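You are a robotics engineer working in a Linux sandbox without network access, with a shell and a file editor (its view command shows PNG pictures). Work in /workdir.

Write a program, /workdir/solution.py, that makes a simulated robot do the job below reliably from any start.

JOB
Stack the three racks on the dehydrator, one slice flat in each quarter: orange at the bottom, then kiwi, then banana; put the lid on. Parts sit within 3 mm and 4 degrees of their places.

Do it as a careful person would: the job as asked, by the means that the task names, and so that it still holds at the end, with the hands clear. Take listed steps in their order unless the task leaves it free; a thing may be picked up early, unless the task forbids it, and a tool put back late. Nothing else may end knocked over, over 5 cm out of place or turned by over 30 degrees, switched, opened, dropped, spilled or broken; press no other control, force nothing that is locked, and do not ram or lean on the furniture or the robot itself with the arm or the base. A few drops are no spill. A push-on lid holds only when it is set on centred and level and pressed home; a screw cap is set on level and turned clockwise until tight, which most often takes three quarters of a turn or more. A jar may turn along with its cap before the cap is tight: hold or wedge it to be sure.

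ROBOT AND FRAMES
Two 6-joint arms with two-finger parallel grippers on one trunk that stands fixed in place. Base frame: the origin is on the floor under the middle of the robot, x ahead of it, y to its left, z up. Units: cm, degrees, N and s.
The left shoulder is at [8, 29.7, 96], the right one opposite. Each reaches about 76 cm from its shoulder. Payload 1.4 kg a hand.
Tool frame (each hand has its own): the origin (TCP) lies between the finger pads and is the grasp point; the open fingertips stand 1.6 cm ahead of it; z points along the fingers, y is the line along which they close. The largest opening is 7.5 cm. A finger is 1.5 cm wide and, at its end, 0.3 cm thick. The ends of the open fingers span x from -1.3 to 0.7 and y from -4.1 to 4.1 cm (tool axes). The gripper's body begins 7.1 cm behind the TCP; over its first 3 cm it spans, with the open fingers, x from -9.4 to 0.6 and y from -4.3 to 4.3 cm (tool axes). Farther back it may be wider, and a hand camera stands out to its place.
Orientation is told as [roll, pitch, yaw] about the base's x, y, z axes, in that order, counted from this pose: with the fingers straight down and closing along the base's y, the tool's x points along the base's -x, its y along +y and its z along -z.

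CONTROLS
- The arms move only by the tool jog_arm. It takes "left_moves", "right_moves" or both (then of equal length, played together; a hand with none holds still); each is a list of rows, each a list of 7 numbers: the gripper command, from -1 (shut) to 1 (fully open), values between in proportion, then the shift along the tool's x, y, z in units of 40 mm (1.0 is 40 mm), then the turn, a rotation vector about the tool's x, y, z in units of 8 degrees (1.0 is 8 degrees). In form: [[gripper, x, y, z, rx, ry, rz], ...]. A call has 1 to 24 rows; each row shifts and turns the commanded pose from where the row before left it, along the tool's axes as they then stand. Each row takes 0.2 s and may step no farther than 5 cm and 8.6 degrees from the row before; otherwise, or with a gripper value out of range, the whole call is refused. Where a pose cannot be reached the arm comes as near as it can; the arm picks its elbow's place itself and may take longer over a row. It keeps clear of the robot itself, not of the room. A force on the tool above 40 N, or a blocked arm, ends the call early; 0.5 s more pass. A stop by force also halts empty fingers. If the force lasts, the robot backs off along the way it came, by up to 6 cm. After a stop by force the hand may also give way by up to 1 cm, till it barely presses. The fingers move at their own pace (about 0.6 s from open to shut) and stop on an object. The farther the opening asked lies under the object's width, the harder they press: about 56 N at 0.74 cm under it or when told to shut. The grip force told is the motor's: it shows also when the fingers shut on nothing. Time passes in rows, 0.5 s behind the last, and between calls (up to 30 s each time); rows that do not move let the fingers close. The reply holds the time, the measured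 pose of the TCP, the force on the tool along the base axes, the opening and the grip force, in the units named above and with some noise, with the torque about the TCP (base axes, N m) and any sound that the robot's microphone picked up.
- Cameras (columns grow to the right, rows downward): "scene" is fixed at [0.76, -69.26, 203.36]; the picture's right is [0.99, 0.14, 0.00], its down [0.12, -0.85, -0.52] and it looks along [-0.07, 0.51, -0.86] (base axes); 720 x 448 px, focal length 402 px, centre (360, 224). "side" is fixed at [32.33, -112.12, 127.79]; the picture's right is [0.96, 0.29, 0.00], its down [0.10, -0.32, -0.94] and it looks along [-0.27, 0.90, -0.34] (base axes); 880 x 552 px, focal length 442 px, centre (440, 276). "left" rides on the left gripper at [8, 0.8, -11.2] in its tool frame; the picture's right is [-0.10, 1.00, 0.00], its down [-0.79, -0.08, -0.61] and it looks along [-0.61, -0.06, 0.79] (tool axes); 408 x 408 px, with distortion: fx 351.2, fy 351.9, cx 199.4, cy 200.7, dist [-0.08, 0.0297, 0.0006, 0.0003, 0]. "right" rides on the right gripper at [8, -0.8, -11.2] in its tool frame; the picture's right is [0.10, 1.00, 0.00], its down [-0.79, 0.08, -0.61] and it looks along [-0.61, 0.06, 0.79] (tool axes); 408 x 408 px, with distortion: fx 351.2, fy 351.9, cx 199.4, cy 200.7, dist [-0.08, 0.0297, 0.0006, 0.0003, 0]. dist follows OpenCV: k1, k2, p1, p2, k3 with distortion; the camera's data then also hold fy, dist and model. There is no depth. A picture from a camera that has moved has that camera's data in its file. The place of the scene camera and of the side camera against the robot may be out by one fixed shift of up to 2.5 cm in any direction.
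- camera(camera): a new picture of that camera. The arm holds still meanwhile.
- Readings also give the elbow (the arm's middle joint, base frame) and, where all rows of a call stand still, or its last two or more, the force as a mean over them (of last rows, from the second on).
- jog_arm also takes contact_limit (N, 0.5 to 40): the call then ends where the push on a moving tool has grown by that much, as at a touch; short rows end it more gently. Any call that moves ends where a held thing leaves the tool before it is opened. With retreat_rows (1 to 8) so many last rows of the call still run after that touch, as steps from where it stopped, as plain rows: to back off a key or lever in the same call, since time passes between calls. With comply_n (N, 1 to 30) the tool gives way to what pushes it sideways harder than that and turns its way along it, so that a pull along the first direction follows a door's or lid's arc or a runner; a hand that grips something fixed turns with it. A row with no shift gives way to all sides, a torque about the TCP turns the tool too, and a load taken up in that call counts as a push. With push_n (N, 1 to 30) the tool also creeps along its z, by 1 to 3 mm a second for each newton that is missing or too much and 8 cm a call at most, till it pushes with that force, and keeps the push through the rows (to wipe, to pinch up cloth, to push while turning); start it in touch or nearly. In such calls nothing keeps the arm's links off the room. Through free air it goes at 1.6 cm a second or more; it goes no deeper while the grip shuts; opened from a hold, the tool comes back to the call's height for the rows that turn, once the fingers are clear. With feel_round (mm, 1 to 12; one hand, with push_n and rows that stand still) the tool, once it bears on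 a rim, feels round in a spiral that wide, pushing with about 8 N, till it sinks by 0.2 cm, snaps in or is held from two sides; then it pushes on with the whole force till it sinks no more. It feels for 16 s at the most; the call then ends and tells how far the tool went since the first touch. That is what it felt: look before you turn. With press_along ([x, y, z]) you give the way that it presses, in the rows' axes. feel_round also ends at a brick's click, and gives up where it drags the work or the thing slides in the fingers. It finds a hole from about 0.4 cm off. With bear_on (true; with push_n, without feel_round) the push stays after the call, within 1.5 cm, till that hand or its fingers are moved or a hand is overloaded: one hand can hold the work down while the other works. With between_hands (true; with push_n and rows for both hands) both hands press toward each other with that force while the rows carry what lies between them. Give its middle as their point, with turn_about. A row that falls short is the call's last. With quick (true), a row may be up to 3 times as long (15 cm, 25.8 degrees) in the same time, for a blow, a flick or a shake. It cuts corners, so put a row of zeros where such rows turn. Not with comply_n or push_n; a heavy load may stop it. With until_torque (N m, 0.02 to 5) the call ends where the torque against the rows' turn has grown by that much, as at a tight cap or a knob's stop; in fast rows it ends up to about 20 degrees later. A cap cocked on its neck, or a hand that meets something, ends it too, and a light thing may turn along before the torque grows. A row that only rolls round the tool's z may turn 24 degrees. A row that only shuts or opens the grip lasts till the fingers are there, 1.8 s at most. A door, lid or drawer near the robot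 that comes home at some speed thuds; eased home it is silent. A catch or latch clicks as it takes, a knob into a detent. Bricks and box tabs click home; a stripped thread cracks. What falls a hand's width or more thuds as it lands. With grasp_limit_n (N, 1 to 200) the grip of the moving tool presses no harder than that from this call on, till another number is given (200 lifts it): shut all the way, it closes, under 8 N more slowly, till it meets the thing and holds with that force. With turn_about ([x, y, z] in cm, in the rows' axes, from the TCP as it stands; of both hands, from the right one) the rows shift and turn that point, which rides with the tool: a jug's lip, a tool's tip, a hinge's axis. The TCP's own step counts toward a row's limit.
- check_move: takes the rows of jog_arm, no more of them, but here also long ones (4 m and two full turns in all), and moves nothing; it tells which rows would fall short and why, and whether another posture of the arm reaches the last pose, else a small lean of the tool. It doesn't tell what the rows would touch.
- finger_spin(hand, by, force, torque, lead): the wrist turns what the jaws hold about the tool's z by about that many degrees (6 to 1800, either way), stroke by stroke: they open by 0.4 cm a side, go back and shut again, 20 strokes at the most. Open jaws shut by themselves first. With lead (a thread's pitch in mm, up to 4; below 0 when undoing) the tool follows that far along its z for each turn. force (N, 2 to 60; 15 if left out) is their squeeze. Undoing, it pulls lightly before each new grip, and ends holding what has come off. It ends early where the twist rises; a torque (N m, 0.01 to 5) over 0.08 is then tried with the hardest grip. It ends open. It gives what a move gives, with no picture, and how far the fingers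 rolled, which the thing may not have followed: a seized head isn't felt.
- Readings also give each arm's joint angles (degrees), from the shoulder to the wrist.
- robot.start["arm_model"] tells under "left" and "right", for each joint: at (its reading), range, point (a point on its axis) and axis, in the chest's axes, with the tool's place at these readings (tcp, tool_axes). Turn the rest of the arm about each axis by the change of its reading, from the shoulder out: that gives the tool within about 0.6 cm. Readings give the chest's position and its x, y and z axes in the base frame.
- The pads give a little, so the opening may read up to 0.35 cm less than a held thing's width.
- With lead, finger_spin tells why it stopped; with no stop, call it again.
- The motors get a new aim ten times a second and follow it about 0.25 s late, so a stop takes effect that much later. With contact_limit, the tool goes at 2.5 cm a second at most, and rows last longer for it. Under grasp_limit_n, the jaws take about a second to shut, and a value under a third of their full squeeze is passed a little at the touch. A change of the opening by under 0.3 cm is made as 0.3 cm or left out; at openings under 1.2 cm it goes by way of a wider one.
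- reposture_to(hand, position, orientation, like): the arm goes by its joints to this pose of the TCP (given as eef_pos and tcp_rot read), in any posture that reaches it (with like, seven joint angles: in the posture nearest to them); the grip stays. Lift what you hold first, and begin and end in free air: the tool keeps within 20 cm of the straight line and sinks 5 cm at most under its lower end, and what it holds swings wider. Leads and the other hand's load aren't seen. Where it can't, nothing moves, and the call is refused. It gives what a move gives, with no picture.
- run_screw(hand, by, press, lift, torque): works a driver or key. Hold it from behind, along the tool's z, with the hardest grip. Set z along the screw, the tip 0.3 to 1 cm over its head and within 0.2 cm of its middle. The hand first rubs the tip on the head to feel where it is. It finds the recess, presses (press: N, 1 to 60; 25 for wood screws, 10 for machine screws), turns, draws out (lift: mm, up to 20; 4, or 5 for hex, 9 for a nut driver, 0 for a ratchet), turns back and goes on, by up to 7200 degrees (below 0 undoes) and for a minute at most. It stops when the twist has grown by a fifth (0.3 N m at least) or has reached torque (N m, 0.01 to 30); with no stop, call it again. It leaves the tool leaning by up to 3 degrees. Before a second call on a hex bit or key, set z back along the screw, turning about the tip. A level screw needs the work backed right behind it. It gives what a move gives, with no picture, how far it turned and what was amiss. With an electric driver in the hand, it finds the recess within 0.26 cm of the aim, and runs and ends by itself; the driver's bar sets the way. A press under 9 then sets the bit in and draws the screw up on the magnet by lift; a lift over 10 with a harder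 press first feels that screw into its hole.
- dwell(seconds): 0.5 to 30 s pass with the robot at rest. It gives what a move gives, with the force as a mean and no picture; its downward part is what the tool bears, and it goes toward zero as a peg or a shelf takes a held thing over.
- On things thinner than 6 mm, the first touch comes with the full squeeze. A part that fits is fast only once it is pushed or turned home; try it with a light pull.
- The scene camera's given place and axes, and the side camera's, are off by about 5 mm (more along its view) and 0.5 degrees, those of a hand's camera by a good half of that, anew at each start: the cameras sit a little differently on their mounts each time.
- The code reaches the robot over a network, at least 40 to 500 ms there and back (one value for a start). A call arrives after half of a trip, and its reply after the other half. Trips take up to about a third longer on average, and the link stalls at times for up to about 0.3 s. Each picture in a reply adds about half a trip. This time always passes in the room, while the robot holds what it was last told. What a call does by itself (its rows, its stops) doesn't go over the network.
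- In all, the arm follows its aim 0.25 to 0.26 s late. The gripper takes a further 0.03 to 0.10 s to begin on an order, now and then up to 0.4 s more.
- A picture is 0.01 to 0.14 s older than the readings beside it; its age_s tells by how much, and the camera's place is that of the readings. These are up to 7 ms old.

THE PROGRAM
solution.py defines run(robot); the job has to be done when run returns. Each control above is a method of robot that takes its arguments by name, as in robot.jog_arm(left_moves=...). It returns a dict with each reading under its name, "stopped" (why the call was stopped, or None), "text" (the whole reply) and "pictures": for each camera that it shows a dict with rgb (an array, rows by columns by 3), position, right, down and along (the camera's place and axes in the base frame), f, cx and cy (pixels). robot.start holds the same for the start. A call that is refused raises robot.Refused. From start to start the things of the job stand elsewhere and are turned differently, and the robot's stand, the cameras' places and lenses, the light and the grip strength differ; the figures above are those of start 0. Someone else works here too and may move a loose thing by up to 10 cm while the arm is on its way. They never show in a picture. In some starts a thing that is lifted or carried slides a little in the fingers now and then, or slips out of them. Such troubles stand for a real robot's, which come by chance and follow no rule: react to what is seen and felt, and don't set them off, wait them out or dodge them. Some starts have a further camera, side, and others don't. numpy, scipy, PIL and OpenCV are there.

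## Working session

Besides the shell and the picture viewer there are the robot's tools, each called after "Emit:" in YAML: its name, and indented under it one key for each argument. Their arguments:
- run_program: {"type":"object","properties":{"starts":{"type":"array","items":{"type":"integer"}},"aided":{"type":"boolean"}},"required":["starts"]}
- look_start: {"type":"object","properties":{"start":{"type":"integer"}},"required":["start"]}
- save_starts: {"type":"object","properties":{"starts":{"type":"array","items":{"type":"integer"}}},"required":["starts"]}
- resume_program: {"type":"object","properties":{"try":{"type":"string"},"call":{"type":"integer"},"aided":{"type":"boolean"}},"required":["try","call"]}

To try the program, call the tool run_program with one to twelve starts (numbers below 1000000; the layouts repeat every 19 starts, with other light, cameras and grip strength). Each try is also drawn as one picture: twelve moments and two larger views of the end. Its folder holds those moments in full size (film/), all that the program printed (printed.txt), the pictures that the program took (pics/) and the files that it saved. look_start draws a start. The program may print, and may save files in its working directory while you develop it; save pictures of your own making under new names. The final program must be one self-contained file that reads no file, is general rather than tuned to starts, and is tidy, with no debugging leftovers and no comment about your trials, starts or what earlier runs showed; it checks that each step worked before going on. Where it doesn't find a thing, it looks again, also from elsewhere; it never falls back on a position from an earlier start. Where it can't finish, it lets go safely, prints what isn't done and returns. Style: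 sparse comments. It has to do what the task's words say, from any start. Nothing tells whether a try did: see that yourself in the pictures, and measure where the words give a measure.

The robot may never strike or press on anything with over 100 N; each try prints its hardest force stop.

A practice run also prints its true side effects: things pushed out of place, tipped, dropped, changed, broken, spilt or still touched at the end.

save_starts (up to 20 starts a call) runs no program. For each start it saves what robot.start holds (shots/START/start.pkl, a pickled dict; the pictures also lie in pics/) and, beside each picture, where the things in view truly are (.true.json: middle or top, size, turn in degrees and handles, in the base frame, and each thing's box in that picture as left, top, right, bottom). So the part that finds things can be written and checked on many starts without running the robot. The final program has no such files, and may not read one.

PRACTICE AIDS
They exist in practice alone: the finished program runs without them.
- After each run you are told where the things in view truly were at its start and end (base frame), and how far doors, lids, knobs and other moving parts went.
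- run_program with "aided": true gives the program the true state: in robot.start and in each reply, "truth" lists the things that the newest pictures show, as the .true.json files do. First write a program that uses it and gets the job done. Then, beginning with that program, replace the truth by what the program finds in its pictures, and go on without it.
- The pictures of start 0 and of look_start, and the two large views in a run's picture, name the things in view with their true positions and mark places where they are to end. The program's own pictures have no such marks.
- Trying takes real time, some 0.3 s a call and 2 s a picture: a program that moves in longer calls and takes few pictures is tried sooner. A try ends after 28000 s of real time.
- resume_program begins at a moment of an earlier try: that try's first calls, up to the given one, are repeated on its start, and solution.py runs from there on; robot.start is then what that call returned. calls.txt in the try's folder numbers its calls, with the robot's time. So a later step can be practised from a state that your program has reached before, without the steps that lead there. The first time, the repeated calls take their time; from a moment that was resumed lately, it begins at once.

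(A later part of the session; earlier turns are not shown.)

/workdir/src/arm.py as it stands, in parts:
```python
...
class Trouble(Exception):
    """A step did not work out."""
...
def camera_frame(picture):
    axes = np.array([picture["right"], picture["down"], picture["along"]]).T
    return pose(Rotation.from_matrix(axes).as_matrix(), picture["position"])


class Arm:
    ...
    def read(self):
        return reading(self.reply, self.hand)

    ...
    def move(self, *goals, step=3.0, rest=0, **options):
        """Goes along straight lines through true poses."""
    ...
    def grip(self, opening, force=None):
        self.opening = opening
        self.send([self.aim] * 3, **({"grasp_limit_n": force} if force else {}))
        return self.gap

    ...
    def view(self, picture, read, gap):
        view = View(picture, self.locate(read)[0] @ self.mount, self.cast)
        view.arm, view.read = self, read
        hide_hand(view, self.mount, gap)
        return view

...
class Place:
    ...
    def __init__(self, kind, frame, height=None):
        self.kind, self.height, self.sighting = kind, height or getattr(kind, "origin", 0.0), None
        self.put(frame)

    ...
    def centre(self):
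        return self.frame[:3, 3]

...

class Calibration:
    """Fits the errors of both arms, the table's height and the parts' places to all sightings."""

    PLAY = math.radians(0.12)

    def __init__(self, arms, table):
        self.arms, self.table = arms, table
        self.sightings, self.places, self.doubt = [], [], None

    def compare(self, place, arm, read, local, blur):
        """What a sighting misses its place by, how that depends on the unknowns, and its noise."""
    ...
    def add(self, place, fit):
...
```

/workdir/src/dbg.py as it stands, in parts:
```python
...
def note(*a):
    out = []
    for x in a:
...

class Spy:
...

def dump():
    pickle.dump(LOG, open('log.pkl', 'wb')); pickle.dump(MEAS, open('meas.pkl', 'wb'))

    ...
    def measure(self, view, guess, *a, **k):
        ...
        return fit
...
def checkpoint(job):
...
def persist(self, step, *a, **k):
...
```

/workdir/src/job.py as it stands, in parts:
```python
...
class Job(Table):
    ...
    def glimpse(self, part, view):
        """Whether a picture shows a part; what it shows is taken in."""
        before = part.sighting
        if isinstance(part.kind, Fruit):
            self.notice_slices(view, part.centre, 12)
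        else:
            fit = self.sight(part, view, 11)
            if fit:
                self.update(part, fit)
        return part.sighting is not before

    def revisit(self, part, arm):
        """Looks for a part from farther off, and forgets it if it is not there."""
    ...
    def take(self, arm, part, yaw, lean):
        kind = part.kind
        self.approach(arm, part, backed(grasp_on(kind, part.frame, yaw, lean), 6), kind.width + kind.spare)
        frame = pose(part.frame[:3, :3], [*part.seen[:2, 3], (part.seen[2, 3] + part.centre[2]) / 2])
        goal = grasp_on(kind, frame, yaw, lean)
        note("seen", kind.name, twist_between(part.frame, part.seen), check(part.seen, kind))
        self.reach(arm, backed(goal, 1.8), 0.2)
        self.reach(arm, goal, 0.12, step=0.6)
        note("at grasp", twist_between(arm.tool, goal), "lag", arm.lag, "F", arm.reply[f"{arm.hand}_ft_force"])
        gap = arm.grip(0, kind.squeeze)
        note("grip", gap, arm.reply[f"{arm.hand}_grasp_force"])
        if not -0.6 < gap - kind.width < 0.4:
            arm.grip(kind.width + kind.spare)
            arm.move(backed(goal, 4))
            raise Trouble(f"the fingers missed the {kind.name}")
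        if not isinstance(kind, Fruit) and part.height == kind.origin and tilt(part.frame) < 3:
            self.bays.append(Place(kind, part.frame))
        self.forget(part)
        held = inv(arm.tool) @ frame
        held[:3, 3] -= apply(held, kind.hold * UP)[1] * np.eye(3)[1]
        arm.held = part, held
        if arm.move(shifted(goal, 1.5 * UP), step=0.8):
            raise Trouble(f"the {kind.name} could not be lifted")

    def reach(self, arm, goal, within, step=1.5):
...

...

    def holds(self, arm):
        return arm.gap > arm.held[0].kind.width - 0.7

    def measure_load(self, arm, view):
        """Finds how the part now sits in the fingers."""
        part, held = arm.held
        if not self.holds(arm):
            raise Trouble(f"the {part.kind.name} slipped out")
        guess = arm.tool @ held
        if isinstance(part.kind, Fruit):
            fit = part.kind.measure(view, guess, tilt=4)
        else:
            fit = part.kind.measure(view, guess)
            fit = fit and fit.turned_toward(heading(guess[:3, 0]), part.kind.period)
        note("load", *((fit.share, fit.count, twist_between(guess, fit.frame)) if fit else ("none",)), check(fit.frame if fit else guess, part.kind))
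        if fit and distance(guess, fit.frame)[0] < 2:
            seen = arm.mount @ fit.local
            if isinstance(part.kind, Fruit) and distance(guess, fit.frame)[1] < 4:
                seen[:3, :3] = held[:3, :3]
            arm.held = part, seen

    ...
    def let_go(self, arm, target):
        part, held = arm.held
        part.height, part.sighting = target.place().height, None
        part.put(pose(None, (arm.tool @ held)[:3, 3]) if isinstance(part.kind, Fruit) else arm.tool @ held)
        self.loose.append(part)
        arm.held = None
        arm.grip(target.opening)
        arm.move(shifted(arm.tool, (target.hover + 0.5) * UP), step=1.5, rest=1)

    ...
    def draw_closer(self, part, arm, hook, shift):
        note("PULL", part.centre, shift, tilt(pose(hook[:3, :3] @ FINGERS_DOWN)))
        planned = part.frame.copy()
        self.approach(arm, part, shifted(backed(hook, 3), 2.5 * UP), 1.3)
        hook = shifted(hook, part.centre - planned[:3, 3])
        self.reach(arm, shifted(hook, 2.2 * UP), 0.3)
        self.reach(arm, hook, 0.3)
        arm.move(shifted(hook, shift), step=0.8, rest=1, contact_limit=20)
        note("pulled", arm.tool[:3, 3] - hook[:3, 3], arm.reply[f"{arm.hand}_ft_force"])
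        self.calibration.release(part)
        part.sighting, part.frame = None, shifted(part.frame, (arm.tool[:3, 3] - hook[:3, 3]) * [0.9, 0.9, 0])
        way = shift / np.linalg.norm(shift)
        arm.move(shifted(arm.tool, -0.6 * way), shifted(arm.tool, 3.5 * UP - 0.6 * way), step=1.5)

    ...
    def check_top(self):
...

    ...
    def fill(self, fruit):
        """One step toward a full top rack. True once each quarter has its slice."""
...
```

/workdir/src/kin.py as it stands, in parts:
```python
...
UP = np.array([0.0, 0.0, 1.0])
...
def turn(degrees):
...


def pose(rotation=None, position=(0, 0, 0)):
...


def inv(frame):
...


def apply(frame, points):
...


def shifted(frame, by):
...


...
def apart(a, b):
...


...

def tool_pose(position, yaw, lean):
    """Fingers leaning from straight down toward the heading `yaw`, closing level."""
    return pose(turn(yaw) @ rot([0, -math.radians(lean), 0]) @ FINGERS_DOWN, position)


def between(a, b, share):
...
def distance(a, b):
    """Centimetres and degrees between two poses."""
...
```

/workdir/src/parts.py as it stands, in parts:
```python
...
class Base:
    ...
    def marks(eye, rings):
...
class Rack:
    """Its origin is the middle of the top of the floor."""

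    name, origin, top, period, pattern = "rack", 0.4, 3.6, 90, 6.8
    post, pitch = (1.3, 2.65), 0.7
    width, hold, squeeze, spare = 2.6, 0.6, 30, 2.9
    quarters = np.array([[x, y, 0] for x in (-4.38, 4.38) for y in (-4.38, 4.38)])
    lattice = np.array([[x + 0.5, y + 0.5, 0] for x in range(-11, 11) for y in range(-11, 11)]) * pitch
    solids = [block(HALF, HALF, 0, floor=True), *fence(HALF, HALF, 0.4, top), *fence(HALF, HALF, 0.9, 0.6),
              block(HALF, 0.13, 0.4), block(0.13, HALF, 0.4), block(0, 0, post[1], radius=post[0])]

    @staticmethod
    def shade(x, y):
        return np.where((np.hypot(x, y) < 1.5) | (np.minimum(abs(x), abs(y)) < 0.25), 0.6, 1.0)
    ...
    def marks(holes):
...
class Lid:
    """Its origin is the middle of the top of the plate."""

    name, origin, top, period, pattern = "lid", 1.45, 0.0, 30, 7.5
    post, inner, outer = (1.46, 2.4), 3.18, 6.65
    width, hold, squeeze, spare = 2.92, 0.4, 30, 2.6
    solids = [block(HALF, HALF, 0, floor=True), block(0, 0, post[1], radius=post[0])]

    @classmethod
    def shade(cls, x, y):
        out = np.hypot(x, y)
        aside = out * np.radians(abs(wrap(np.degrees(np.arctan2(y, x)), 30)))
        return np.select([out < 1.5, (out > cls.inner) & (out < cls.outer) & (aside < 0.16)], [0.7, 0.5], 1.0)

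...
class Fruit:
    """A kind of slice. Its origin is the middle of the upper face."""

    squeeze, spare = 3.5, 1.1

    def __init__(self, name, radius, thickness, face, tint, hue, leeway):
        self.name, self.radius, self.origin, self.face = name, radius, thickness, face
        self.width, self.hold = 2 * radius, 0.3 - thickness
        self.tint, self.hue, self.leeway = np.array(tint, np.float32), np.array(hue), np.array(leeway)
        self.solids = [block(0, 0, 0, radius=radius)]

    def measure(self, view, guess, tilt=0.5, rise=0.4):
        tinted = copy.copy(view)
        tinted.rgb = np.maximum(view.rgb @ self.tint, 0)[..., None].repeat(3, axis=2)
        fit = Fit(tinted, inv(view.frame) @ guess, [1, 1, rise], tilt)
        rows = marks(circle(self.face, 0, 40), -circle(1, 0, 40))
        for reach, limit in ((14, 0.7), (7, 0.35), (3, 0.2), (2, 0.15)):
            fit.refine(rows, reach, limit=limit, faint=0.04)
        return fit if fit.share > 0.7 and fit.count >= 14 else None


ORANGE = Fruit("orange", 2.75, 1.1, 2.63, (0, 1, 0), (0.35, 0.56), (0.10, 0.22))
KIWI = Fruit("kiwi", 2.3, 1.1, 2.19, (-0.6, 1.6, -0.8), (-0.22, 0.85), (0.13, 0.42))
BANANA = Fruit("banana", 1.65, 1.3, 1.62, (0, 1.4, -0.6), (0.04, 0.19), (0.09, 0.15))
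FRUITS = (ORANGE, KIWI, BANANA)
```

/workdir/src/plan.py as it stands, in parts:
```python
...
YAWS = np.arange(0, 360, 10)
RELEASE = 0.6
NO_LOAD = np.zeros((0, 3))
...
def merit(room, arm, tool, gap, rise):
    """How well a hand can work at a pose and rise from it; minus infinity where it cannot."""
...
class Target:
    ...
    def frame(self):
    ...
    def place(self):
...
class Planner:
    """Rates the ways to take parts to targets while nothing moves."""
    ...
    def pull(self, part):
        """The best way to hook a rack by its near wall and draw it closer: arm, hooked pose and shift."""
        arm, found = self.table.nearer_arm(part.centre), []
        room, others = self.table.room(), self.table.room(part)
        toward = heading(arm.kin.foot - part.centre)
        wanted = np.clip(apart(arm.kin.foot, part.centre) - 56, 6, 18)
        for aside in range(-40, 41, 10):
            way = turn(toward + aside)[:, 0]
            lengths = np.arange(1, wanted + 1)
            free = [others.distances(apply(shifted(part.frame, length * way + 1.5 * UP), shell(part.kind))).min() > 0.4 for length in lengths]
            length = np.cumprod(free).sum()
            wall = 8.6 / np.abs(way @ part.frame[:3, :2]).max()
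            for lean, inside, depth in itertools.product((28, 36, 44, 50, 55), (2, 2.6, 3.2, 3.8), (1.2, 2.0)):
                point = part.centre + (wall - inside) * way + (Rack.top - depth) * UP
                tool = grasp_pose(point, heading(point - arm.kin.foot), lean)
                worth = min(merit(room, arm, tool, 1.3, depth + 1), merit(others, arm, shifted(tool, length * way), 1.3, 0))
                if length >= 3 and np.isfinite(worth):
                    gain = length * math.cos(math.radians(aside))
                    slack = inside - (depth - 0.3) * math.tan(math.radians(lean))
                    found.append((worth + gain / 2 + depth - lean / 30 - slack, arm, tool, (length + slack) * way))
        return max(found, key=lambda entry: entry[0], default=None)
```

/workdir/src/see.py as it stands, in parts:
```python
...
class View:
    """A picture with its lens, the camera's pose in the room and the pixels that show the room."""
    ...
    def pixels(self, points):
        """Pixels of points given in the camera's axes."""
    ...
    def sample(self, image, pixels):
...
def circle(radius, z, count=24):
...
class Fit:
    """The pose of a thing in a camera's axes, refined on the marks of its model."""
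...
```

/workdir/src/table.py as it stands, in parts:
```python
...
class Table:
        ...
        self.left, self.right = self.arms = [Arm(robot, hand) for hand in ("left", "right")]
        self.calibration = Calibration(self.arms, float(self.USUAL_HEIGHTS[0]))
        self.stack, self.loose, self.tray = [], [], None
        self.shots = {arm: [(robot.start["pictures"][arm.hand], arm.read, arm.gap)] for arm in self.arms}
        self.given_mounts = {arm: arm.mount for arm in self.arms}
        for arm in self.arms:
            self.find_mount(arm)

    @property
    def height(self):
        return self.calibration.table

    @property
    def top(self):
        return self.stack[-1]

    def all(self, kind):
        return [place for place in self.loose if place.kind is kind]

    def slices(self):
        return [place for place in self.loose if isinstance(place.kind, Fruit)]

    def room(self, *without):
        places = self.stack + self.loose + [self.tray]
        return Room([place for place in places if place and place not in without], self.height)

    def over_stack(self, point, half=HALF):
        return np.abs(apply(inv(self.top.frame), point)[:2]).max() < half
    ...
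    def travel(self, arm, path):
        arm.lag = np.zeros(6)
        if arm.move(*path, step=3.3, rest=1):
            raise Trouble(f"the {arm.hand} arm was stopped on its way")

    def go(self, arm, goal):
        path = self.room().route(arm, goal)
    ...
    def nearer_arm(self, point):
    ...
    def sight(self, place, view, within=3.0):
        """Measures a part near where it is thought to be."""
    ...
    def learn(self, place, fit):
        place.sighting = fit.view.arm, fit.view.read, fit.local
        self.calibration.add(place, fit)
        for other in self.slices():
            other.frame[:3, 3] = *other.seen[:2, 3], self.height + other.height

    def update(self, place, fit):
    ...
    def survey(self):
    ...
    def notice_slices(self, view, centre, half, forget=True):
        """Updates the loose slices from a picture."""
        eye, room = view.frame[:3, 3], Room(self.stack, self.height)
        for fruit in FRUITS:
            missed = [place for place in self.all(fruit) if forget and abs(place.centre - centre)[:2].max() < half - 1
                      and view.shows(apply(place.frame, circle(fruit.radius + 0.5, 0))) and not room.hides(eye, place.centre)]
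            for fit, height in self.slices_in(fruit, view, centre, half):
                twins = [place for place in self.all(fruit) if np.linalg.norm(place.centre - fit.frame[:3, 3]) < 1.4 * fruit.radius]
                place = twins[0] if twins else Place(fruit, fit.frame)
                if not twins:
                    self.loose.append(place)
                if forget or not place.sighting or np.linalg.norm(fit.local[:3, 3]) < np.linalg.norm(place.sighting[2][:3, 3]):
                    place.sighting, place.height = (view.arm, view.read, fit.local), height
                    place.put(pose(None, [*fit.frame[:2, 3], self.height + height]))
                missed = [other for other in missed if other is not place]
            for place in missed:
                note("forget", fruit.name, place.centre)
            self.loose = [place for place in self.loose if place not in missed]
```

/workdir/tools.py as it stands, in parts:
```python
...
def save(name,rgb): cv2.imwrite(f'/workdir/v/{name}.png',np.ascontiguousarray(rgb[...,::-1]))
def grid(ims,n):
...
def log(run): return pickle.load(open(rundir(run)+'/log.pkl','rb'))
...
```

Emit:
run_program:
  starts: [6,10,0,1,3,15,18,7]
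  aided: true

```text
start 6: the program ran to its end; ended at 6 s after 3 calls; force stops 0; side effects: none; picture: runs/010_start6/film.png
truly, at the start (base frame, cm): dehydrator base middle [53.6, 19.1, 78.2], turned -82.0 degrees; drying rack middle [47.8, 40.6, 76.0], turned -86.0 degrees; orange slice middle [57.2, 1.4, 75.0], turned 92.0 degrees; orange slice middle [57.5, -6.0, 75.0], turned 142.0 degrees; orange slice middle [57.7, -13.3, 75.0], turned -168.0 degrees; orange slice middle [58.0, -20.7, 75.0], turned -118.0 degrees; drying rack middle [72.1, 43.9, 76.0], turned 17.0 degrees; kiwi slice middle [50.2, 1.2, 75.0], turned 92.0 degrees; kiwi slice middle [50.5, -6.2, 75.0], turned 142.0 degrees; kiwi slice middle [50.7, -13.6, 75.0], turned -168.0 degrees; kiwi slice middle [51.0, -21.0, 75.0], turned -118.0 degrees; drying rack middle [46.9, 62.8, 76.0], turned -101.0 degrees; banana slice middle [44.2, 1.0, 75.1], turned 92.0 degrees; banana slice middle [44.5, -6.4, 75.1], turned 142.0 degrees; banana slice middle [44.7, -13.8, 75.1], turned -168.0 degrees; banana slice middle [45.0, -21.2, 75.1], turned -118.0 degrees
truly, at the end (base frame, cm): dehydrator base middle [53.6, 19.1, 78.2], turned -82.0 degrees; drying rack middle [47.8, 40.6, 76.0], turned -86.0 degrees; orange slice middle [57.2, 1.4, 75.0], turned 92.0 degrees; orange slice middle [57.5, -6.0, 75.0], turned 142.0 degrees; orange slice middle [57.7, -13.3, 75.0], turned -168.0 degrees; orange slice middle [58.0, -20.7, 75.0], turned -118.0 degrees; drying rack middle [72.1, 43.9, 76.0], turned 17.0 degrees; kiwi slice middle [50.2, 1.2, 75.0], turned 92.0 degrees; kiwi slice middle [50.5, -6.2, 75.0], turned 142.0 degrees; kiwi slice middle [50.7, -13.6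, 75.0], turned -168.0 degrees; kiwi slice middle [51.0, -21.0, 75.0], turned -118.0 degrees; drying rack middle [46.9, 62.8, 76.0], turned -101.0 degrees; banana slice middle [44.2, 1.0, 75.1], turned 92.0 degrees; banana slice middle [44.5, -6.4, 75.1], turned 142.0 degrees; banana slice middle [44.7, -13.8, 75.1], turned -168.0 degrees; banana slice middle [45.0, -21.2, 75.1], turned -118.0 degrees

start 10: the program ran to its end; ended at 7 s after 3 calls; force stops 0; side effects: none; picture: runs/010_start10/film.png
truly, at the start (base frame, cm): dehydrator base middle [55.4, 7.8, 78.2], turned -81.0 degrees; drying rack middle [49.2, 34.2, 76.0], turned -96.0 degrees; orange slice middle [55.2, -9.3, 75.0], turned 87.0 degrees; orange slice middle [54.8, -16.6, 75.0], turned 137.0 degrees; orange slice middle [54.4, -24.0, 75.0], turned -173.0 degrees; orange slice middle [54.0, -31.4, 75.0], turned -123.0 degrees; drying rack middle [72.2, 32.1, 76.0], turned -88.0 degrees; kiwi slice middle [48.3, -8.9, 75.0], turned 87.0 degrees; kiwi slice middle [47.8, -16.2, 75.0], turned 137.0 degrees; kiwi slice middle [47.4, -23.6, 75.0], turned -173.0 degrees; kiwi slice middle [47.0, -31.0, 75.0], turned -123.0 degrees; drying rack middle [52.2, 58.2, 76.0], turned -134.0 degrees; banana slice middle [42.3, -8.5, 75.1], turned 87.0 degrees; banana slice middle [39.6, -17.8, 75.1], turned 58.0 degrees; banana slice middle [41.4, -23.3, 75.1], turned -173.0 degrees; banana slice middle [40.5, -28.5, 75.1], turned -97.0 degrees
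truly, at the end (base frame, cm): dehydrator base middle [55.4, 7.8, 78.2], turned -81.0 degrees; drying rack middle [49.2, 34.2, 76.0], turned -96.0 degrees; orange slice middle [55.2, -9.3, 75.0], turned 87.0 degrees; orange slice middle [54.8, -16.6, 75.0], turned 137.0 degrees; orange slice middle [54.4, -24.0, 75.0], turned -173.0 degrees; orange slice middle [54.0, -31.4, 75.0], turned -123.0 degrees; drying rack middle [72.2, 32.1, 76.0], turned -88.0 degrees; kiwi slice middle [48.3, -8.9, 75.0], turned 87.0 degrees; kiwi slice middle [47.8, -16.2, 75.0], turned 137.0 degrees; kiwi slice middle [47.4, -23.6, 75.0], turned -173.0 degrees; kiwi slice middle [47.0, -31.0, 75.0], turned -123.0 degrees; drying rack middle [52.2, 58.2, 76.0], turned -134.0 degrees; banana slice middle [42.3, -8.5, 75.1], turned 87.0 degrees; banana slice middle [39.6, -17.8, 75.1], turned 58.0 degrees; banana slice middle [41.4, -23.3, 75.1], turned -173.0 degrees; banana slice middle [40.5, -28.5, 75.1], turned -97.0 degrees

start 0: the program ran to its end; ended at 6 s after 3 calls; force stops 0; side effects: none; picture: runs/010_start0/film.png
truly, at the start (base frame, cm): dehydrator base middle [49.5, 28.6, 78.2], turned 95.0 degrees; drying rack middle [44.2, 48.3, 76.0], turned -81.0 degrees; orange slice middle [55.4, 11.0, 75.0], turned 97.0 degrees; orange slice middle [56.3, 3.7, 75.0], turned 147.0 degrees; orange slice middle [57.2, -3.7, 75.0], turned -163.0 degrees; orange slice middle [69.5, -11.7, 74.5], turned -106.0 degrees; drying rack middle [65.8, 59.0, 76.0], turned -84.0 degrees; kiwi slice middle [48.4, 10.2, 75.0], turned 97.0 degrees; kiwi slice middle [49.3, 2.8, 75.0], turned 147.0 degrees; kiwi slice middle [50.2, -4.5, 75.0], turned -163.0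 degrees; kiwi slice middle [51.2, -11.9, 75.0], turned -113.0 degrees; drying rack middle [40.6, 77.7, 76.0], turned -77.0 degrees; banana slice middle [40.7, 6.4, 75.1], turned 14.0 degrees; banana slice middle [41.4, 0.5, 75.1], turned 44.0 degrees; banana slice middle [44.3, -5.3, 75.1], turned -163.0 degrees; banana slice middle [45.2, -12.6, 75.1], turned -113.0 degrees
truly, at the end (base frame, cm): dehydrator base middle [49.5, 28.6, 78.2], turned 95.0 degrees; drying rack middle [44.2, 48.3, 76.0], turned -81.0 degrees; orange slice middle [55.4, 11.0, 75.0], turned 97.0 degrees; orange slice middle [56.3, 3.7, 75.0], turned 147.0 degrees; orange slice middle [57.2, -3.7, 75.0], turned -163.0 degrees; orange slice middle [69.5, -11.7, 74.5], turned -106.0 degrees; drying rack middle [65.8, 59.0, 76.0], turned -84.0 degrees; kiwi slice middle [48.4, 10.2, 75.0], turned 97.0 degrees; kiwi slice middle [49.3, 2.8, 75.0], turned 147.0 degrees; kiwi slice middle [50.2, -4.5, 75.0], turned -163.0 degrees; kiwi slice middle [51.2, -11.9, 75.0], turned -113.0 degrees; drying rack middle [40.6, 77.7, 76.0], turned -77.0 degrees; banana slice middle [40.7, 6.4, 75.1], turned 14.0 degrees; banana slice middle [41.4, 0.5, 75.1], turned 44.0 degrees; banana slice middle [44.3, -5.3, 75.1], turned -163.0 degrees; banana slice middle [45.2, -12.6, 75.1], turned -113.0 degrees

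start 1: the program ran to its end; ended at 6 s after 3 calls; force stops 0; side effects: none; picture: runs/010_start1/film.png
truly, at the start (base frame, cm): dehydrator base middle [50.6, 27.7, 78.2], turned -89.0 degrees; drying rack middle [48.6, 51.5, 76.0], turned -94.0 degrees; orange slice middle [56.1, 9.2, 75.0], turned 87.0 degrees; orange slice middle [55.8, 1.8, 75.0], turned 137.0 degrees; orange slice middle [55.4, -5.6, 75.0], turned -173.0 degrees; orange slice middle [55.0, -13.0, 75.0], turned -123.0 degrees; drying rack middle [72.8, 58.5, 76.0], turned -177.0 degrees; kiwi slice middle [49.1, 9.6, 75.0], turned 87.0 degrees; kiwi slice middle [48.8, 2.2, 75.0], turned 137.0 degrees; kiwi slice middle [48.4, -5.2, 75.0], turned -173.0 degrees; kiwi slice middle [48.0, -12.6, 75.0], turned -123.0 degrees; drying rack middle [49.1, 74.2, 76.0], turned -15.0 degrees; banana slice middle [43.2, 9.9, 75.1], turned 87.0 degrees; banana slice middle [42.8, 2.5, 75.1], turned 137.0 degrees; banana slice middle [42.4, -4.9, 75.1], turned -173.0 degrees; banana slice middle [42.0, -12.3, 75.1], turned -123.0 degrees
truly, at the end (base frame, cm): dehydrator base middle [50.6, 27.7, 78.2], turned -89.0 degrees; drying rack middle [48.6, 51.5, 76.0], turned -94.0 degrees; orange slice middle [56.1, 9.2, 75.0], turned 87.0 degrees; orange slice middle [55.8, 1.8, 75.0], turned 137.0 degrees; orange slice middle [55.4, -5.6, 75.0], turned -173.0 degrees; orange slice middle [55.0, -13.0, 75.0], turned -123.0 degrees; drying rack middle [72.8, 58.5, 76.0], turned -177.0 degrees; kiwi slice middle [49.1, 9.6, 75.0], turned 87.0 degrees; kiwi slice middle [48.8, 2.2, 75.0], turned 137.0 degrees; kiwi slice middle [48.4, -5.2, 75.0], turned -173.0 degrees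; kiwi slice middle [48.0, -12.6, 75.0], turned -123.0 degrees; drying rack middle [49.1, 74.2, 76.0], turned -15.0 degrees; banana slice middle [43.2, 9.9, 75.1], turned 87.0 degrees; banana slice middle [42.8, 2.5, 75.1], turned 137.0 degrees; banana slice middle [42.4, -4.9, 75.1], turned -173.0 degrees; banana slice middle [42.0, -12.3, 75.1], turned -123.0 degrees

start 3: the program ran to its end; ended at 6 s after 3 calls; force stops 0; side effects: none; picture: runs/010_start3/film.png
truly, at the start (base frame, cm): dehydrator base middle [55.7, 9.7, 78.2], turned 179.0 degrees; drying rack middle [48.6, 34.1, 76.0], turned -99.0 degrees; orange slice middle [56.1, -8.2, 75.0], turned 90.0 degrees; orange slice middle [56.1, -15.6, 75.0], turned 140.0 degrees; orange slice middle [56.1, -23.0, 75.0], turned -170.0 degrees; orange slice middle [56.1, -30.4, 75.0], turned -120.0 degrees; drying rack middle [72.0, 34.9, 76.0], turned 167.0 degrees; kiwi slice middle [49.1, -8.2, 75.0], turned 90.0 degrees; kiwi slice middle [49.1, -15.6, 75.0], turned 140.0 degrees; kiwi slice middle [49.1, -23.0, 75.0], turned -170.0 degrees; kiwi slice middle [49.1, -30.4, 75.0], turned -120.0 degrees; drying rack middle [53.5, 60.7, 76.0], turned 144.0 degrees; banana slice middle [43.1, -8.2, 75.1], turned 90.0 degrees; banana slice middle [43.1, -15.6, 75.1], turned 140.0 degrees; banana slice middle [43.1, -23.0, 75.1], turned -170.0 degrees; banana slice middle [41.0, -31.9, 75.1], turned 151.0 degrees
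truly, at the end (base frame, cm): dehydrator base middle [55.7, 9.7, 78.2], turned 179.0 degrees; drying rack middle [48.6, 34.1, 76.0], turned -99.0 degrees; orange slice middle [56.1, -8.2, 75.0], turned 90.0 degrees; orange slice middle [56.1, -15.6, 75.0], turned 140.0 degrees; orange slice middle [56.1, -23.0, 75.0], turned -170.0 degrees; orange slice middle [56.1, -30.4, 75.0], turned -120.0 degrees; drying rack middle [72.0, 34.9, 76.0], turned 167.0 degrees; kiwi slice middle [49.1, -8.2, 75.0], turned 90.0 degrees; kiwi slice middle [49.1, -15.6, 75.0], turned 140.0 degrees; kiwi slice middle [49.1, -23.0, 75.0], turned -170.0 degrees; kiwi slice middle [49.1, -30.4, 75.0], turned -120.0 degrees; drying rack middle [53.5, 60.7, 76.0], turned 144.0 degrees; banana slice middle [43.1, -8.2, 75.1], turned 90.0 degrees; banana slice middle [43.1, -15.6, 75.1], turned 140.0 degrees; banana slice middle [43.1, -23.0, 75.1], turned -170.0 degrees; banana slice middle [41.0, -31.9, 75.1], turned 151.0 degrees

start 15: the program ran to its end; ended at 7 s after 3 calls; force stops 0; side effects: none; picture: runs/010_start15/film.png
truly, at the start (base frame, cm): dehydrator base middle [52.0, 30.3, 78.2], turned -96.0 degrees; drying rack middle [50.4, 51.8, 76.0], turned -96.0 degrees; orange slice middle [55.0, 12.2, 75.0], turned 89.0 degrees; orange slice middle [54.9, 4.8, 75.0], turned 139.0 degrees; orange slice middle [54.8, -2.6, 75.0], turned -171.0 degrees; orange slice middle [54.7, -10.0, 75.0], turned -121.0 degrees; drying rack middle [71.6, 53.1, 76.0], turned -99.0 degrees; kiwi slice middle [48.0, 12.3, 75.0], turned 89.0 degrees; kiwi slice middle [47.9, 4.9, 75.0], turned 139.0 degrees; kiwi slice middle [47.8, -2.5, 75.0], turned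 -171.0 degrees; kiwi slice middle [47.7, -9.9, 75.0], turned -121.0 degrees; drying rack middle [50.4, 72.3, 76.0], turned -90.0 degrees; banana slice middle [40.7, 11.2, 75.1], turned 47.0 degrees; banana slice middle [41.9, 5.0, 75.1], turned 139.0 degrees; banana slice middle [41.8, -2.4, 75.1], turned -171.0 degrees; banana slice middle [41.7, -9.8, 75.1], turned -121.0 degrees
truly, at the end (base frame, cm): dehydrator base middle [52.0, 30.3, 78.2], turned -96.0 degrees; drying rack middle [50.4, 51.8, 76.0], turned -96.0 degrees; orange slice middle [55.0, 12.2, 75.0], turned 89.0 degrees; orange slice middle [54.9, 4.8, 75.0], turned 139.0 degrees; orange slice middle [54.8, -2.6, 75.0], turned -171.0 degrees; orange slice middle [54.7, -10.0, 75.0], turned -121.0 degrees; drying rack middle [71.6, 53.1, 76.0], turned -99.0 degrees; kiwi slice middle [48.0, 12.3, 75.0], turned 89.0 degrees; kiwi slice middle [47.9, 4.9, 75.0], turned 139.0 degrees; kiwi slice middle [47.8, -2.5, 75.0], turned -171.0 degrees; kiwi slice middle [47.7, -9.9, 75.0], turned -121.0 degrees; drying rack middle [50.4, 72.3, 76.0], turned -90.0 degrees; banana slice middle [40.7, 11.2, 75.1], turned 47.0 degrees; banana slice middle [41.9, 5.0, 75.1], turned 139.0 degrees; banana slice middle [41.8, -2.4, 75.1], turned -171.0 degrees; banana slice middle [41.7, -9.8, 75.1], turned -121.0 degrees

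start 18: the program ran to its end; ended at 6 s after 3 calls; force stops 0; side effects: none; picture: runs/010_start18/film.png
truly, at the start (base frame, cm): dehydrator base middle [53.6, 16.9, 78.2], turned -93.0 degrees; drying rack middle [52.0, 42.2, 76.0], turned -86.0 degrees; orange slice middle [58.5, 1.6, 75.0], turned 87.0 degrees; orange slice middle [58.1, -5.7, 75.0], turned 137.0 degrees; orange slice middle [57.6, -13.1, 75.0], turned -173.0 degrees; orange slice middle [57.2, -20.5, 75.0], turned -123.0 degrees; drying rack middle [73.9, 40.2, 76.0], turned 175.0 degrees; kiwi slice middle [51.5, 2.1, 75.0], turned 87.0 degrees; kiwi slice middle [51.1, -5.3, 75.0], turned 137.0 degrees; kiwi slice middle [50.6, -12.7, 75.0], turned -173.0 degrees; kiwi slice middle [50.2, -20.1, 75.0], turned -123.0 degrees; drying rack middle [52.4, 64.5, 76.0], turned 176.0 degrees; banana slice middle [45.5, 2.4, 75.1], turned 87.0 degrees; banana slice middle [45.1, -5.0, 75.1], turned 137.0 degrees; banana slice middle [44.7, -12.4, 75.1], turned -173.0 degrees; banana slice middle [44.2, -19.7, 75.1], turned -123.0 degrees
truly, at the end (base frame, cm): dehydrator base middle [53.6, 16.9, 78.2], turned -93.0 degrees; drying rack middle [52.0, 42.2, 76.0], turned -86.0 degrees; orange slice middle [58.5, 1.6, 75.0], turned 87.0 degrees; orange slice middle [58.1, -5.7, 75.0], turned 137.0 degrees; orange slice middle [57.6, -13.1, 75.0], turned -173.0 degrees; orange slice middle [57.2, -20.5, 75.0], turned -123.0 degrees; drying rack middle [73.9, 40.2, 76.0], turned 175.0 degrees; kiwi slice middle [51.5, 2.1, 75.0], turned 87.0 degrees; kiwi slice middle [51.1, -5.3, 75.0], turned 137.0 degrees; kiwi slice middle [50.6, -12.7, 75.0], turned -173.0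 degrees; kiwi slice middle [50.2, -20.1, 75.0], turned -123.0 degrees; drying rack middle [52.4, 64.5, 76.0], turned 176.0 degrees; banana slice middle [45.5, 2.4, 75.1], turned 87.0 degrees; banana slice middle [45.1, -5.0, 75.1], turned 137.0 degrees; banana slice middle [44.7, -12.4, 75.1], turned -173.0 degrees; banana slice middle [44.2, -19.7, 75.1], turned -123.0 degrees

start 7: the program ran to its end; ended at 6 s after 3 calls; force stops 0; side effects: none; picture: runs/010_start7/film.png
truly, at the start (base frame, cm): dehydrator base middle [55.0, 19.4, 78.2], turned -98.0 degrees; drying rack middle [53.1, 42.4, 76.0], turned -23.0 degrees; orange slice middle [56.0, 3.1, 75.0], turned 79.0 degrees; orange slice middle [54.5, -4.1, 75.0], turned 129.0 degrees; orange slice middle [53.1, -11.4, 75.0], turned 179.0 degrees; orange slice middle [60.8, -21.7, 74.5], turned -1.0 degrees; drying rack middle [76.8, 43.2, 76.0], turned -98.0 degrees; kiwi slice middle [49.1, 4.5, 75.0], turned 79.0 degrees; kiwi slice middle [47.7, -2.8, 75.0], turned 129.0 degrees; kiwi slice middle [46.2, -10.0, 75.0], turned 179.0 degrees; kiwi slice middle [44.8, -17.3, 75.0], turned -131.0 degrees; drying rack middle [59.4, 64.4, 76.0], turned -97.0 degrees; banana slice middle [43.0, 7.5, 75.1], turned 60.0 degrees; banana slice middle [41.6, 0.6, 75.1], turned -97.0 degrees; banana slice middle [40.4, -8.9, 75.1], turned 179.0 degrees; banana slice middle [38.9, -16.1, 75.1], turned -131.0 degrees
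truly, at the end (base frame, cm): dehydrator base middle [55.0, 19.4, 78.2], turned -98.0 degrees; drying rack middle [53.1, 42.4, 76.0], turned -23.0 degrees; orange slice middle [56.0, 3.1, 75.0], turned 79.0 degrees; orange slice middle [54.5, -4.1, 75.0], turned 129.0 degrees; orange slice middle [53.1, -11.4, 75.0], turned 179.0 degrees; orange slice middle [60.8, -21.7, 74.5], turned -1.0 degrees; drying rack middle [76.8, 43.2, 76.0], turned -98.0 degrees; kiwi slice middle [49.1, 4.5, 75.0], turned 79.0 degrees; kiwi slice middle [47.7, -2.8, 75.0], turned 129.0 degrees; kiwi slice middle [46.2, -10.0, 75.0], turned 179.0 degrees; kiwi slice middle [44.8, -17.3, 75.0], turned -131.0 degrees; drying rack middle [59.4, 64.4, 76.0], turned -97.0 degrees; banana slice middle [43.0, 7.5, 75.1], turned 60.0 degrees; banana slice middle [41.6, 0.6, 75.1], turned -97.0 degrees; banana slice middle [40.4, -8.9, 75.1], turned 179.0 degrees; banana slice middle [38.9, -16.1, 75.1], turned -131.0 degrees
```

```bash
cd /workdir && python -c "
from off import *
ims=[]
for s in (6,10,0,1,3,15,18,7):
    r=log((10,s))[0]; p=r['pictures']['scene']
    print(s,[(t['centre'],t['yaw']) for t in r.get('truth',[]) if 'lid' in t['name']])
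    v=View(p,camera_frame(p))
    g=np.stack(np.broadcast_arrays(np.arange(100,20,-.2)[:,None],np.arange(30,-50,-.2),74.5),-1)
    im=np.clip(v.sample(v.rgb,v.pixels(apply(inv(v.frame),g))),0,255).astype(np.uint8).copy()
    for y in (30,-30): cv2.circle(im,(int((30-y)*5),int((100-6)*5)),350,(255,0,0),1)
    cv2.putText(im,str(s),(5,20),0,.6,(255,0,0),2); ims.append(im)
save('g',grid(ims,4))
"
```

```text
6 []
10 []
0 []
1 []
3 []
15 []
18 []
7 []
```

View /workdir/v/g.png

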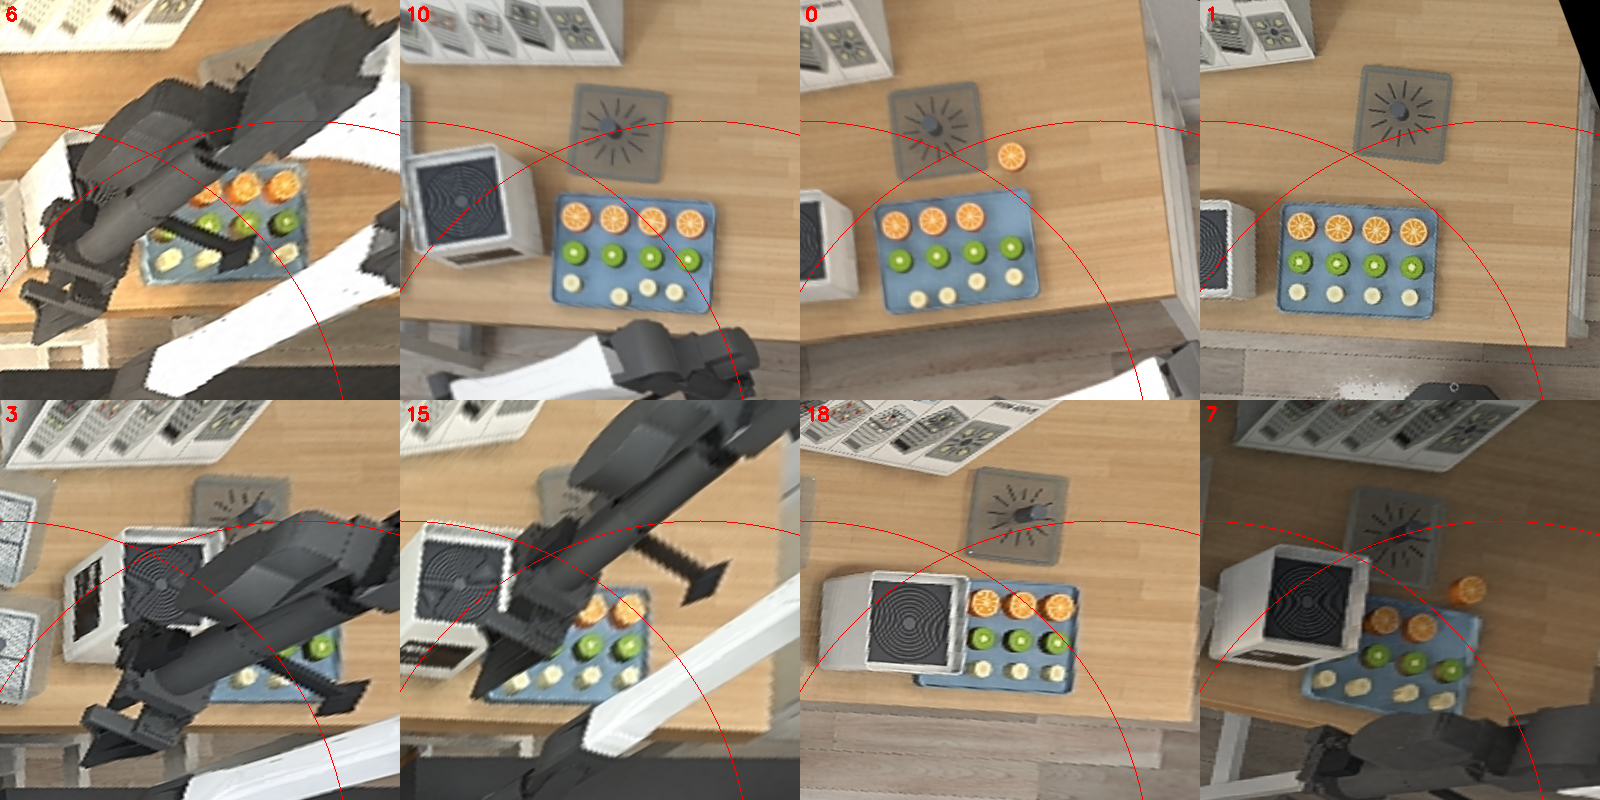

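```bash
cd /workdir && cp -r src src_bak2 && python - <<'E'
import re
def sub(f,a,b,n=1):
    s=open('src/'+f).read(); assert s.count(a)>=1,(f,a); open('src/'+f,'w').write(s.replace(a,b) if n==0 else s.replace(a,b,n))
sub('kin.py','''def tool_pose(''','''def on_ray(eye, point, height):
    """Where the ray from an eye through a point has that height."""
    return eye + (point - eye) * (height - eye[2]) / (point[2] - eye[2])


def tool_pose(''')
sub('parts.py','width, hold, squeeze, spare = 2.6, 0.6, 30, 2.9','width, clasp, squeeze, spare, hold = 2.6, 1.7, 30, 2.9, 0.6')
sub('parts.py','width, hold, squeeze, spare = 2.92, 0.4, 30, 2.6','width, clasp, squeeze, spare, hold = 2.92, 2.0, 30, 2.6, 0.8')
sub('parts.py','squeeze, spare = 3.5, 1.1','squeeze, spare = 4.5, 1.1')
sub('parts.py','radius, thickness, face, tint, hue, leeway):','radius, thickness, face, clasp, tint, hue, leeway):')
sub('parts.py','self.width, self.hold = 2 * radius, 0.3 - thickness','self.width, self.clasp, self.hold = 2 * radius, clasp, 0.3 - thickness')
sub('parts.py','''    def measure(self, view, guess, tilt=0.5, rise=0.4):
''','''    def measure(self, view, guess, gap=None):
        """With a gap, the slice is held: squashed along its y, and free to swing about it."""
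''')
sub('parts.py','''        fit = Fit(tinted, inv(view.frame) @ guess, [1, 1, rise], tilt)
        rows = marks(circle(self.face, 0, 40), -circle(1, 0, 40))
''','''        fit = Fit(tinted, inv(view.frame) @ guess, [1, 1, 0.4], [0.5, 4 if gap else 0.5, 0.5])
        rows = marks(circle(self.face, 0, 40) * [1, (gap or self.width) / self.width, 1], -circle(1, 0, 40))
''')
sub('parts.py','2.75, 1.1, 2.63,','2.75, 1.1, 2.57, 5.22,')
sub('parts.py','2.3, 1.1, 2.19,','2.3, 1.1, 2.19, 4.1,')
sub('parts.py','1.65, 1.3, 1.62,','1.65, 1.3, 1.62, 2.92,')
sub('arm.py','''    @property
    def tool(self):''','''    @property
    def holds(self):
        return self.reply[f"{self.hand}_grasp_force"] > 0.7

    @property
    def tool(self):''')
sub('arm.py','''        self.kind, self.height, self.sighting = kind, height or getattr(kind, "origin", 0.0), None
''','''        self.kind, self.height = kind, height or getattr(kind, "origin", 0.0)
        self.sighting = self.in_rack = None
''')
sub('arm.py','''

class Calibration:''','''
    @property
    def likely(self):
        """Its pose by the latest picture, with the distance drawn toward that of its known height."""
        seen = self.seen
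        if self.sighting is None:
            return seen
        eye = (seen @ inv(self.sighting[2]))[:3, 3]
        return pose(self.frame[:3, :3], on_ray(eye, seen[:3, 3], (seen[2, 3] + self.centre[2]) / 2))


class Calibration:''')
sub('table.py','''            raise Trouble(f"the {arm.hand} arm was stopped on its way")
''','''            raise Trouble(f"the {arm.hand} arm was stopped on its way")
        arm.aim = between(arm.aim, arm.read, 0.3)
''')
sub('table.py','''            other.frame[:3, 3] = *other.seen[:2, 3], self.height + other.height
''','''            if place is self.top and other.sighting and other.sighting[1] is fit.view.read and self.over_stack(other.centre):
                other.in_rack = on_ray(fit.eye, (inv(fit.local) @ other.sighting[2])[:3, 3], other.kind.origin)
            if other.in_rack is None:
                other.frame[:3, 3] = *other.seen[:2, 3], self.height + other.height
            else:
                other.frame[:3, 3] = apply(self.top.frame, other.in_rack)
''')
sub('table.py','place.sighting, place.height = (view.arm, view.read, fit.local), height','place.sighting, place.height, place.in_rack = (view.arm, view.read, fit.local), height, None')
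sub('job.py','''            self.notice_slices(view, part.centre, 12)
        else:''','''            self.notice_slices(view, part.centre, 12)
            fit = self.over_stack(part.centre) and self.sight(self.top, view)
            if fit:
                self.learn(self.top, fit)
        else:''')
sub('job.py','''        frame = pose(part.frame[:3, :3], [*part.seen[:2, 3], (part.seen[2, 3] + part.centre[2]) / 2])
''','''        frame = part.likely
''')
sub('job.py','gap = arm.grip(0, kind.squeeze)','gap = arm.grip(kind.clasp, kind.squeeze)')
sub('job.py','if not -0.6 < gap - kind.width < 0.4:','if not arm.holds or gap > kind.width + 0.4:')
sub('job.py','''        held = inv(arm.tool) @ frame
''','''        held = inv(arm.tool) @ frame @ pose(turn(yaw if isinstance(kind, Fruit) else 0))
''')
sub('job.py','''    def holds(self, arm):
        return arm.gap > arm.held[0].kind.width - 0.7

''','')
sub('job.py','self.holds(arm)','arm.holds',0)
sub('job.py','fit = part.kind.measure(view, guess, tilt=4)','fit = part.kind.measure(view, guess, arm.gap)')
sub('job.py','''            if isinstance(part.kind, Fruit) and distance(guess, fit.frame)[1] < 4:
                seen[:3, :3] = held[:3, :3]
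''','''            if isinstance(part.kind, Fruit):
                # A slice's distance from the camera is less sure than its bearing.
                ray = seen[:3, 3] - arm.mount[:3, 3]
                ray /= np.linalg.norm(ray)
                seen = shifted(seen, -0.7 * ray * np.clip((seen - held)[:3, 3] @ ray, -0.35, 0.35))
                if distance(seen, held)[1] < 5:
                    seen[:3, :3] = held[:3, :3]
''')
sub('job.py','part.height, part.sighting = target.place().height, None','part.height, part.sighting, part.in_rack = target.place().height, None, None')
# lid drag
sub('plan.py','''        """The best way to hook a rack by its near wall and draw it closer: arm, hooked pose and shift."""
        arm, found = self.table.nearer_arm(part.centre), []
''','''        """The best way to draw a part closer, a rack by its near wall, the lid by its top: arm, pose and shift."""
        arm, found = self.table.nearer_arm(part.centre), []
        walled = part.kind is Rack
''')
sub('plan.py','''            lengths = np.arange(1, wanted + 1)
''','''            lengths = np.arange(0.5, wanted + 0.5, 0.5)
''')
sub('plan.py','''            length = np.cumprod(free).sum()
''','''            length = np.cumprod(free).sum() / 2
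''')
sub('plan.py','''(2, 2.6, 3.2, 3.8), (1.2, 2.0)):
                point = part.centre + (wall - inside) * way + (Rack.top - depth) * UP''','''(1.4, 2, 2.6, 3.2, 3.8), (1.2, 2.0) if walled else (0,)):
                point = part.centre + (wall - inside) * way + (part.kind.top - depth) * UP''')
sub('plan.py','''merit(room, arm, tool, 1.3, depth + 1), merit(others, arm, shifted(tool, length * way), 1.3, 0))
                if length >= 3 and''','''merit(room, arm, tool, part.kind.claw, depth + 1),
                            merit(others, arm, shifted(tool, length * way), part.kind.claw, 0))
                if length >= 1 and''')
sub('plan.py','''slack = inside - (depth - 0.3) * math.tan(math.radians(lean))''','''slack = walled * (inside - (depth - 0.3) * math.tan(math.radians(lean)))''')
sub('parts.py','spare, hold = 2.6, 1.7, 30, 2.9, 0.6','spare, hold, claw = 2.6, 1.7, 30, 2.9, 0.6, 1.3')
sub('parts.py','spare, hold = 2.92, 2.0, 30, 2.6, 0.8','spare, hold, claw = 2.92, 2.0, 30, 2.6, 0.8, 3.0')
sub('job.py','''2.5 * UP), 1.3)''','''2.5 * UP), part.kind.claw)''')
sub('job.py','''        self.reach(arm, shifted(hook, 2.2 * UP), 0.3)
        self.reach(arm, hook, 0.3)
        arm.move(shifted(hook, shift), step=0.8, rest=1, contact_limit=20)
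''','''        if part.kind is Rack:
            self.reach(arm, shifted(hook, 2.2 * UP), 0.3)
            self.reach(arm, hook, 0.3)
        else:
            self.reach(arm, shifted(hook, 0.5 * UP), 0.2)
            hook = shifted(hook, -PRESS * UP)
            arm.move(hook, step=0.4, rest=2)
            note("pressed", arm.tool[:3, 3] - hook[:3, 3], arm.reply[f"{arm.hand}_mean force"])
        arm.move(shifted(hook, shift), step=0.8, rest=1, contact_limit=20)
''')
sub('plan.py','RELEASE = 0.6','RELEASE, PRESS = 0.6, 0.8')
sub('dbg.py','''def dump():''','''def dump():''')
E
cat > src/exp6.py <<'E'

def EXP(job):
    job.survey()
    checkpoint(job)
    part = job.all(Lid)[0]
    note("lid", part.centre, part.yaw, [apart(a.kin.foot, part.centre) for a in job.arms])
    _, arm, hook, shift = Planner(job).pull(part)
    before = part.centre.copy()
    job.draw_closer(part, arm, hook, shift)
    job.revisit(part, arm)
    note("lid moved", part.centre - before, part.yaw, [apart(a.kin.foot, part.centre) for a in job.arms])
    checkpoint(job)
    job.check_top()
    job.persist(lambda: job.add(Rack), 10)
    job.tolerance = 0.3
    job.persist(lambda: job.fill(BANANA), 8)
    job.persist(lambda: job.add(Lid), 6)
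E
./mk.sh exp6
```

```text
1960 ../solution.py
```

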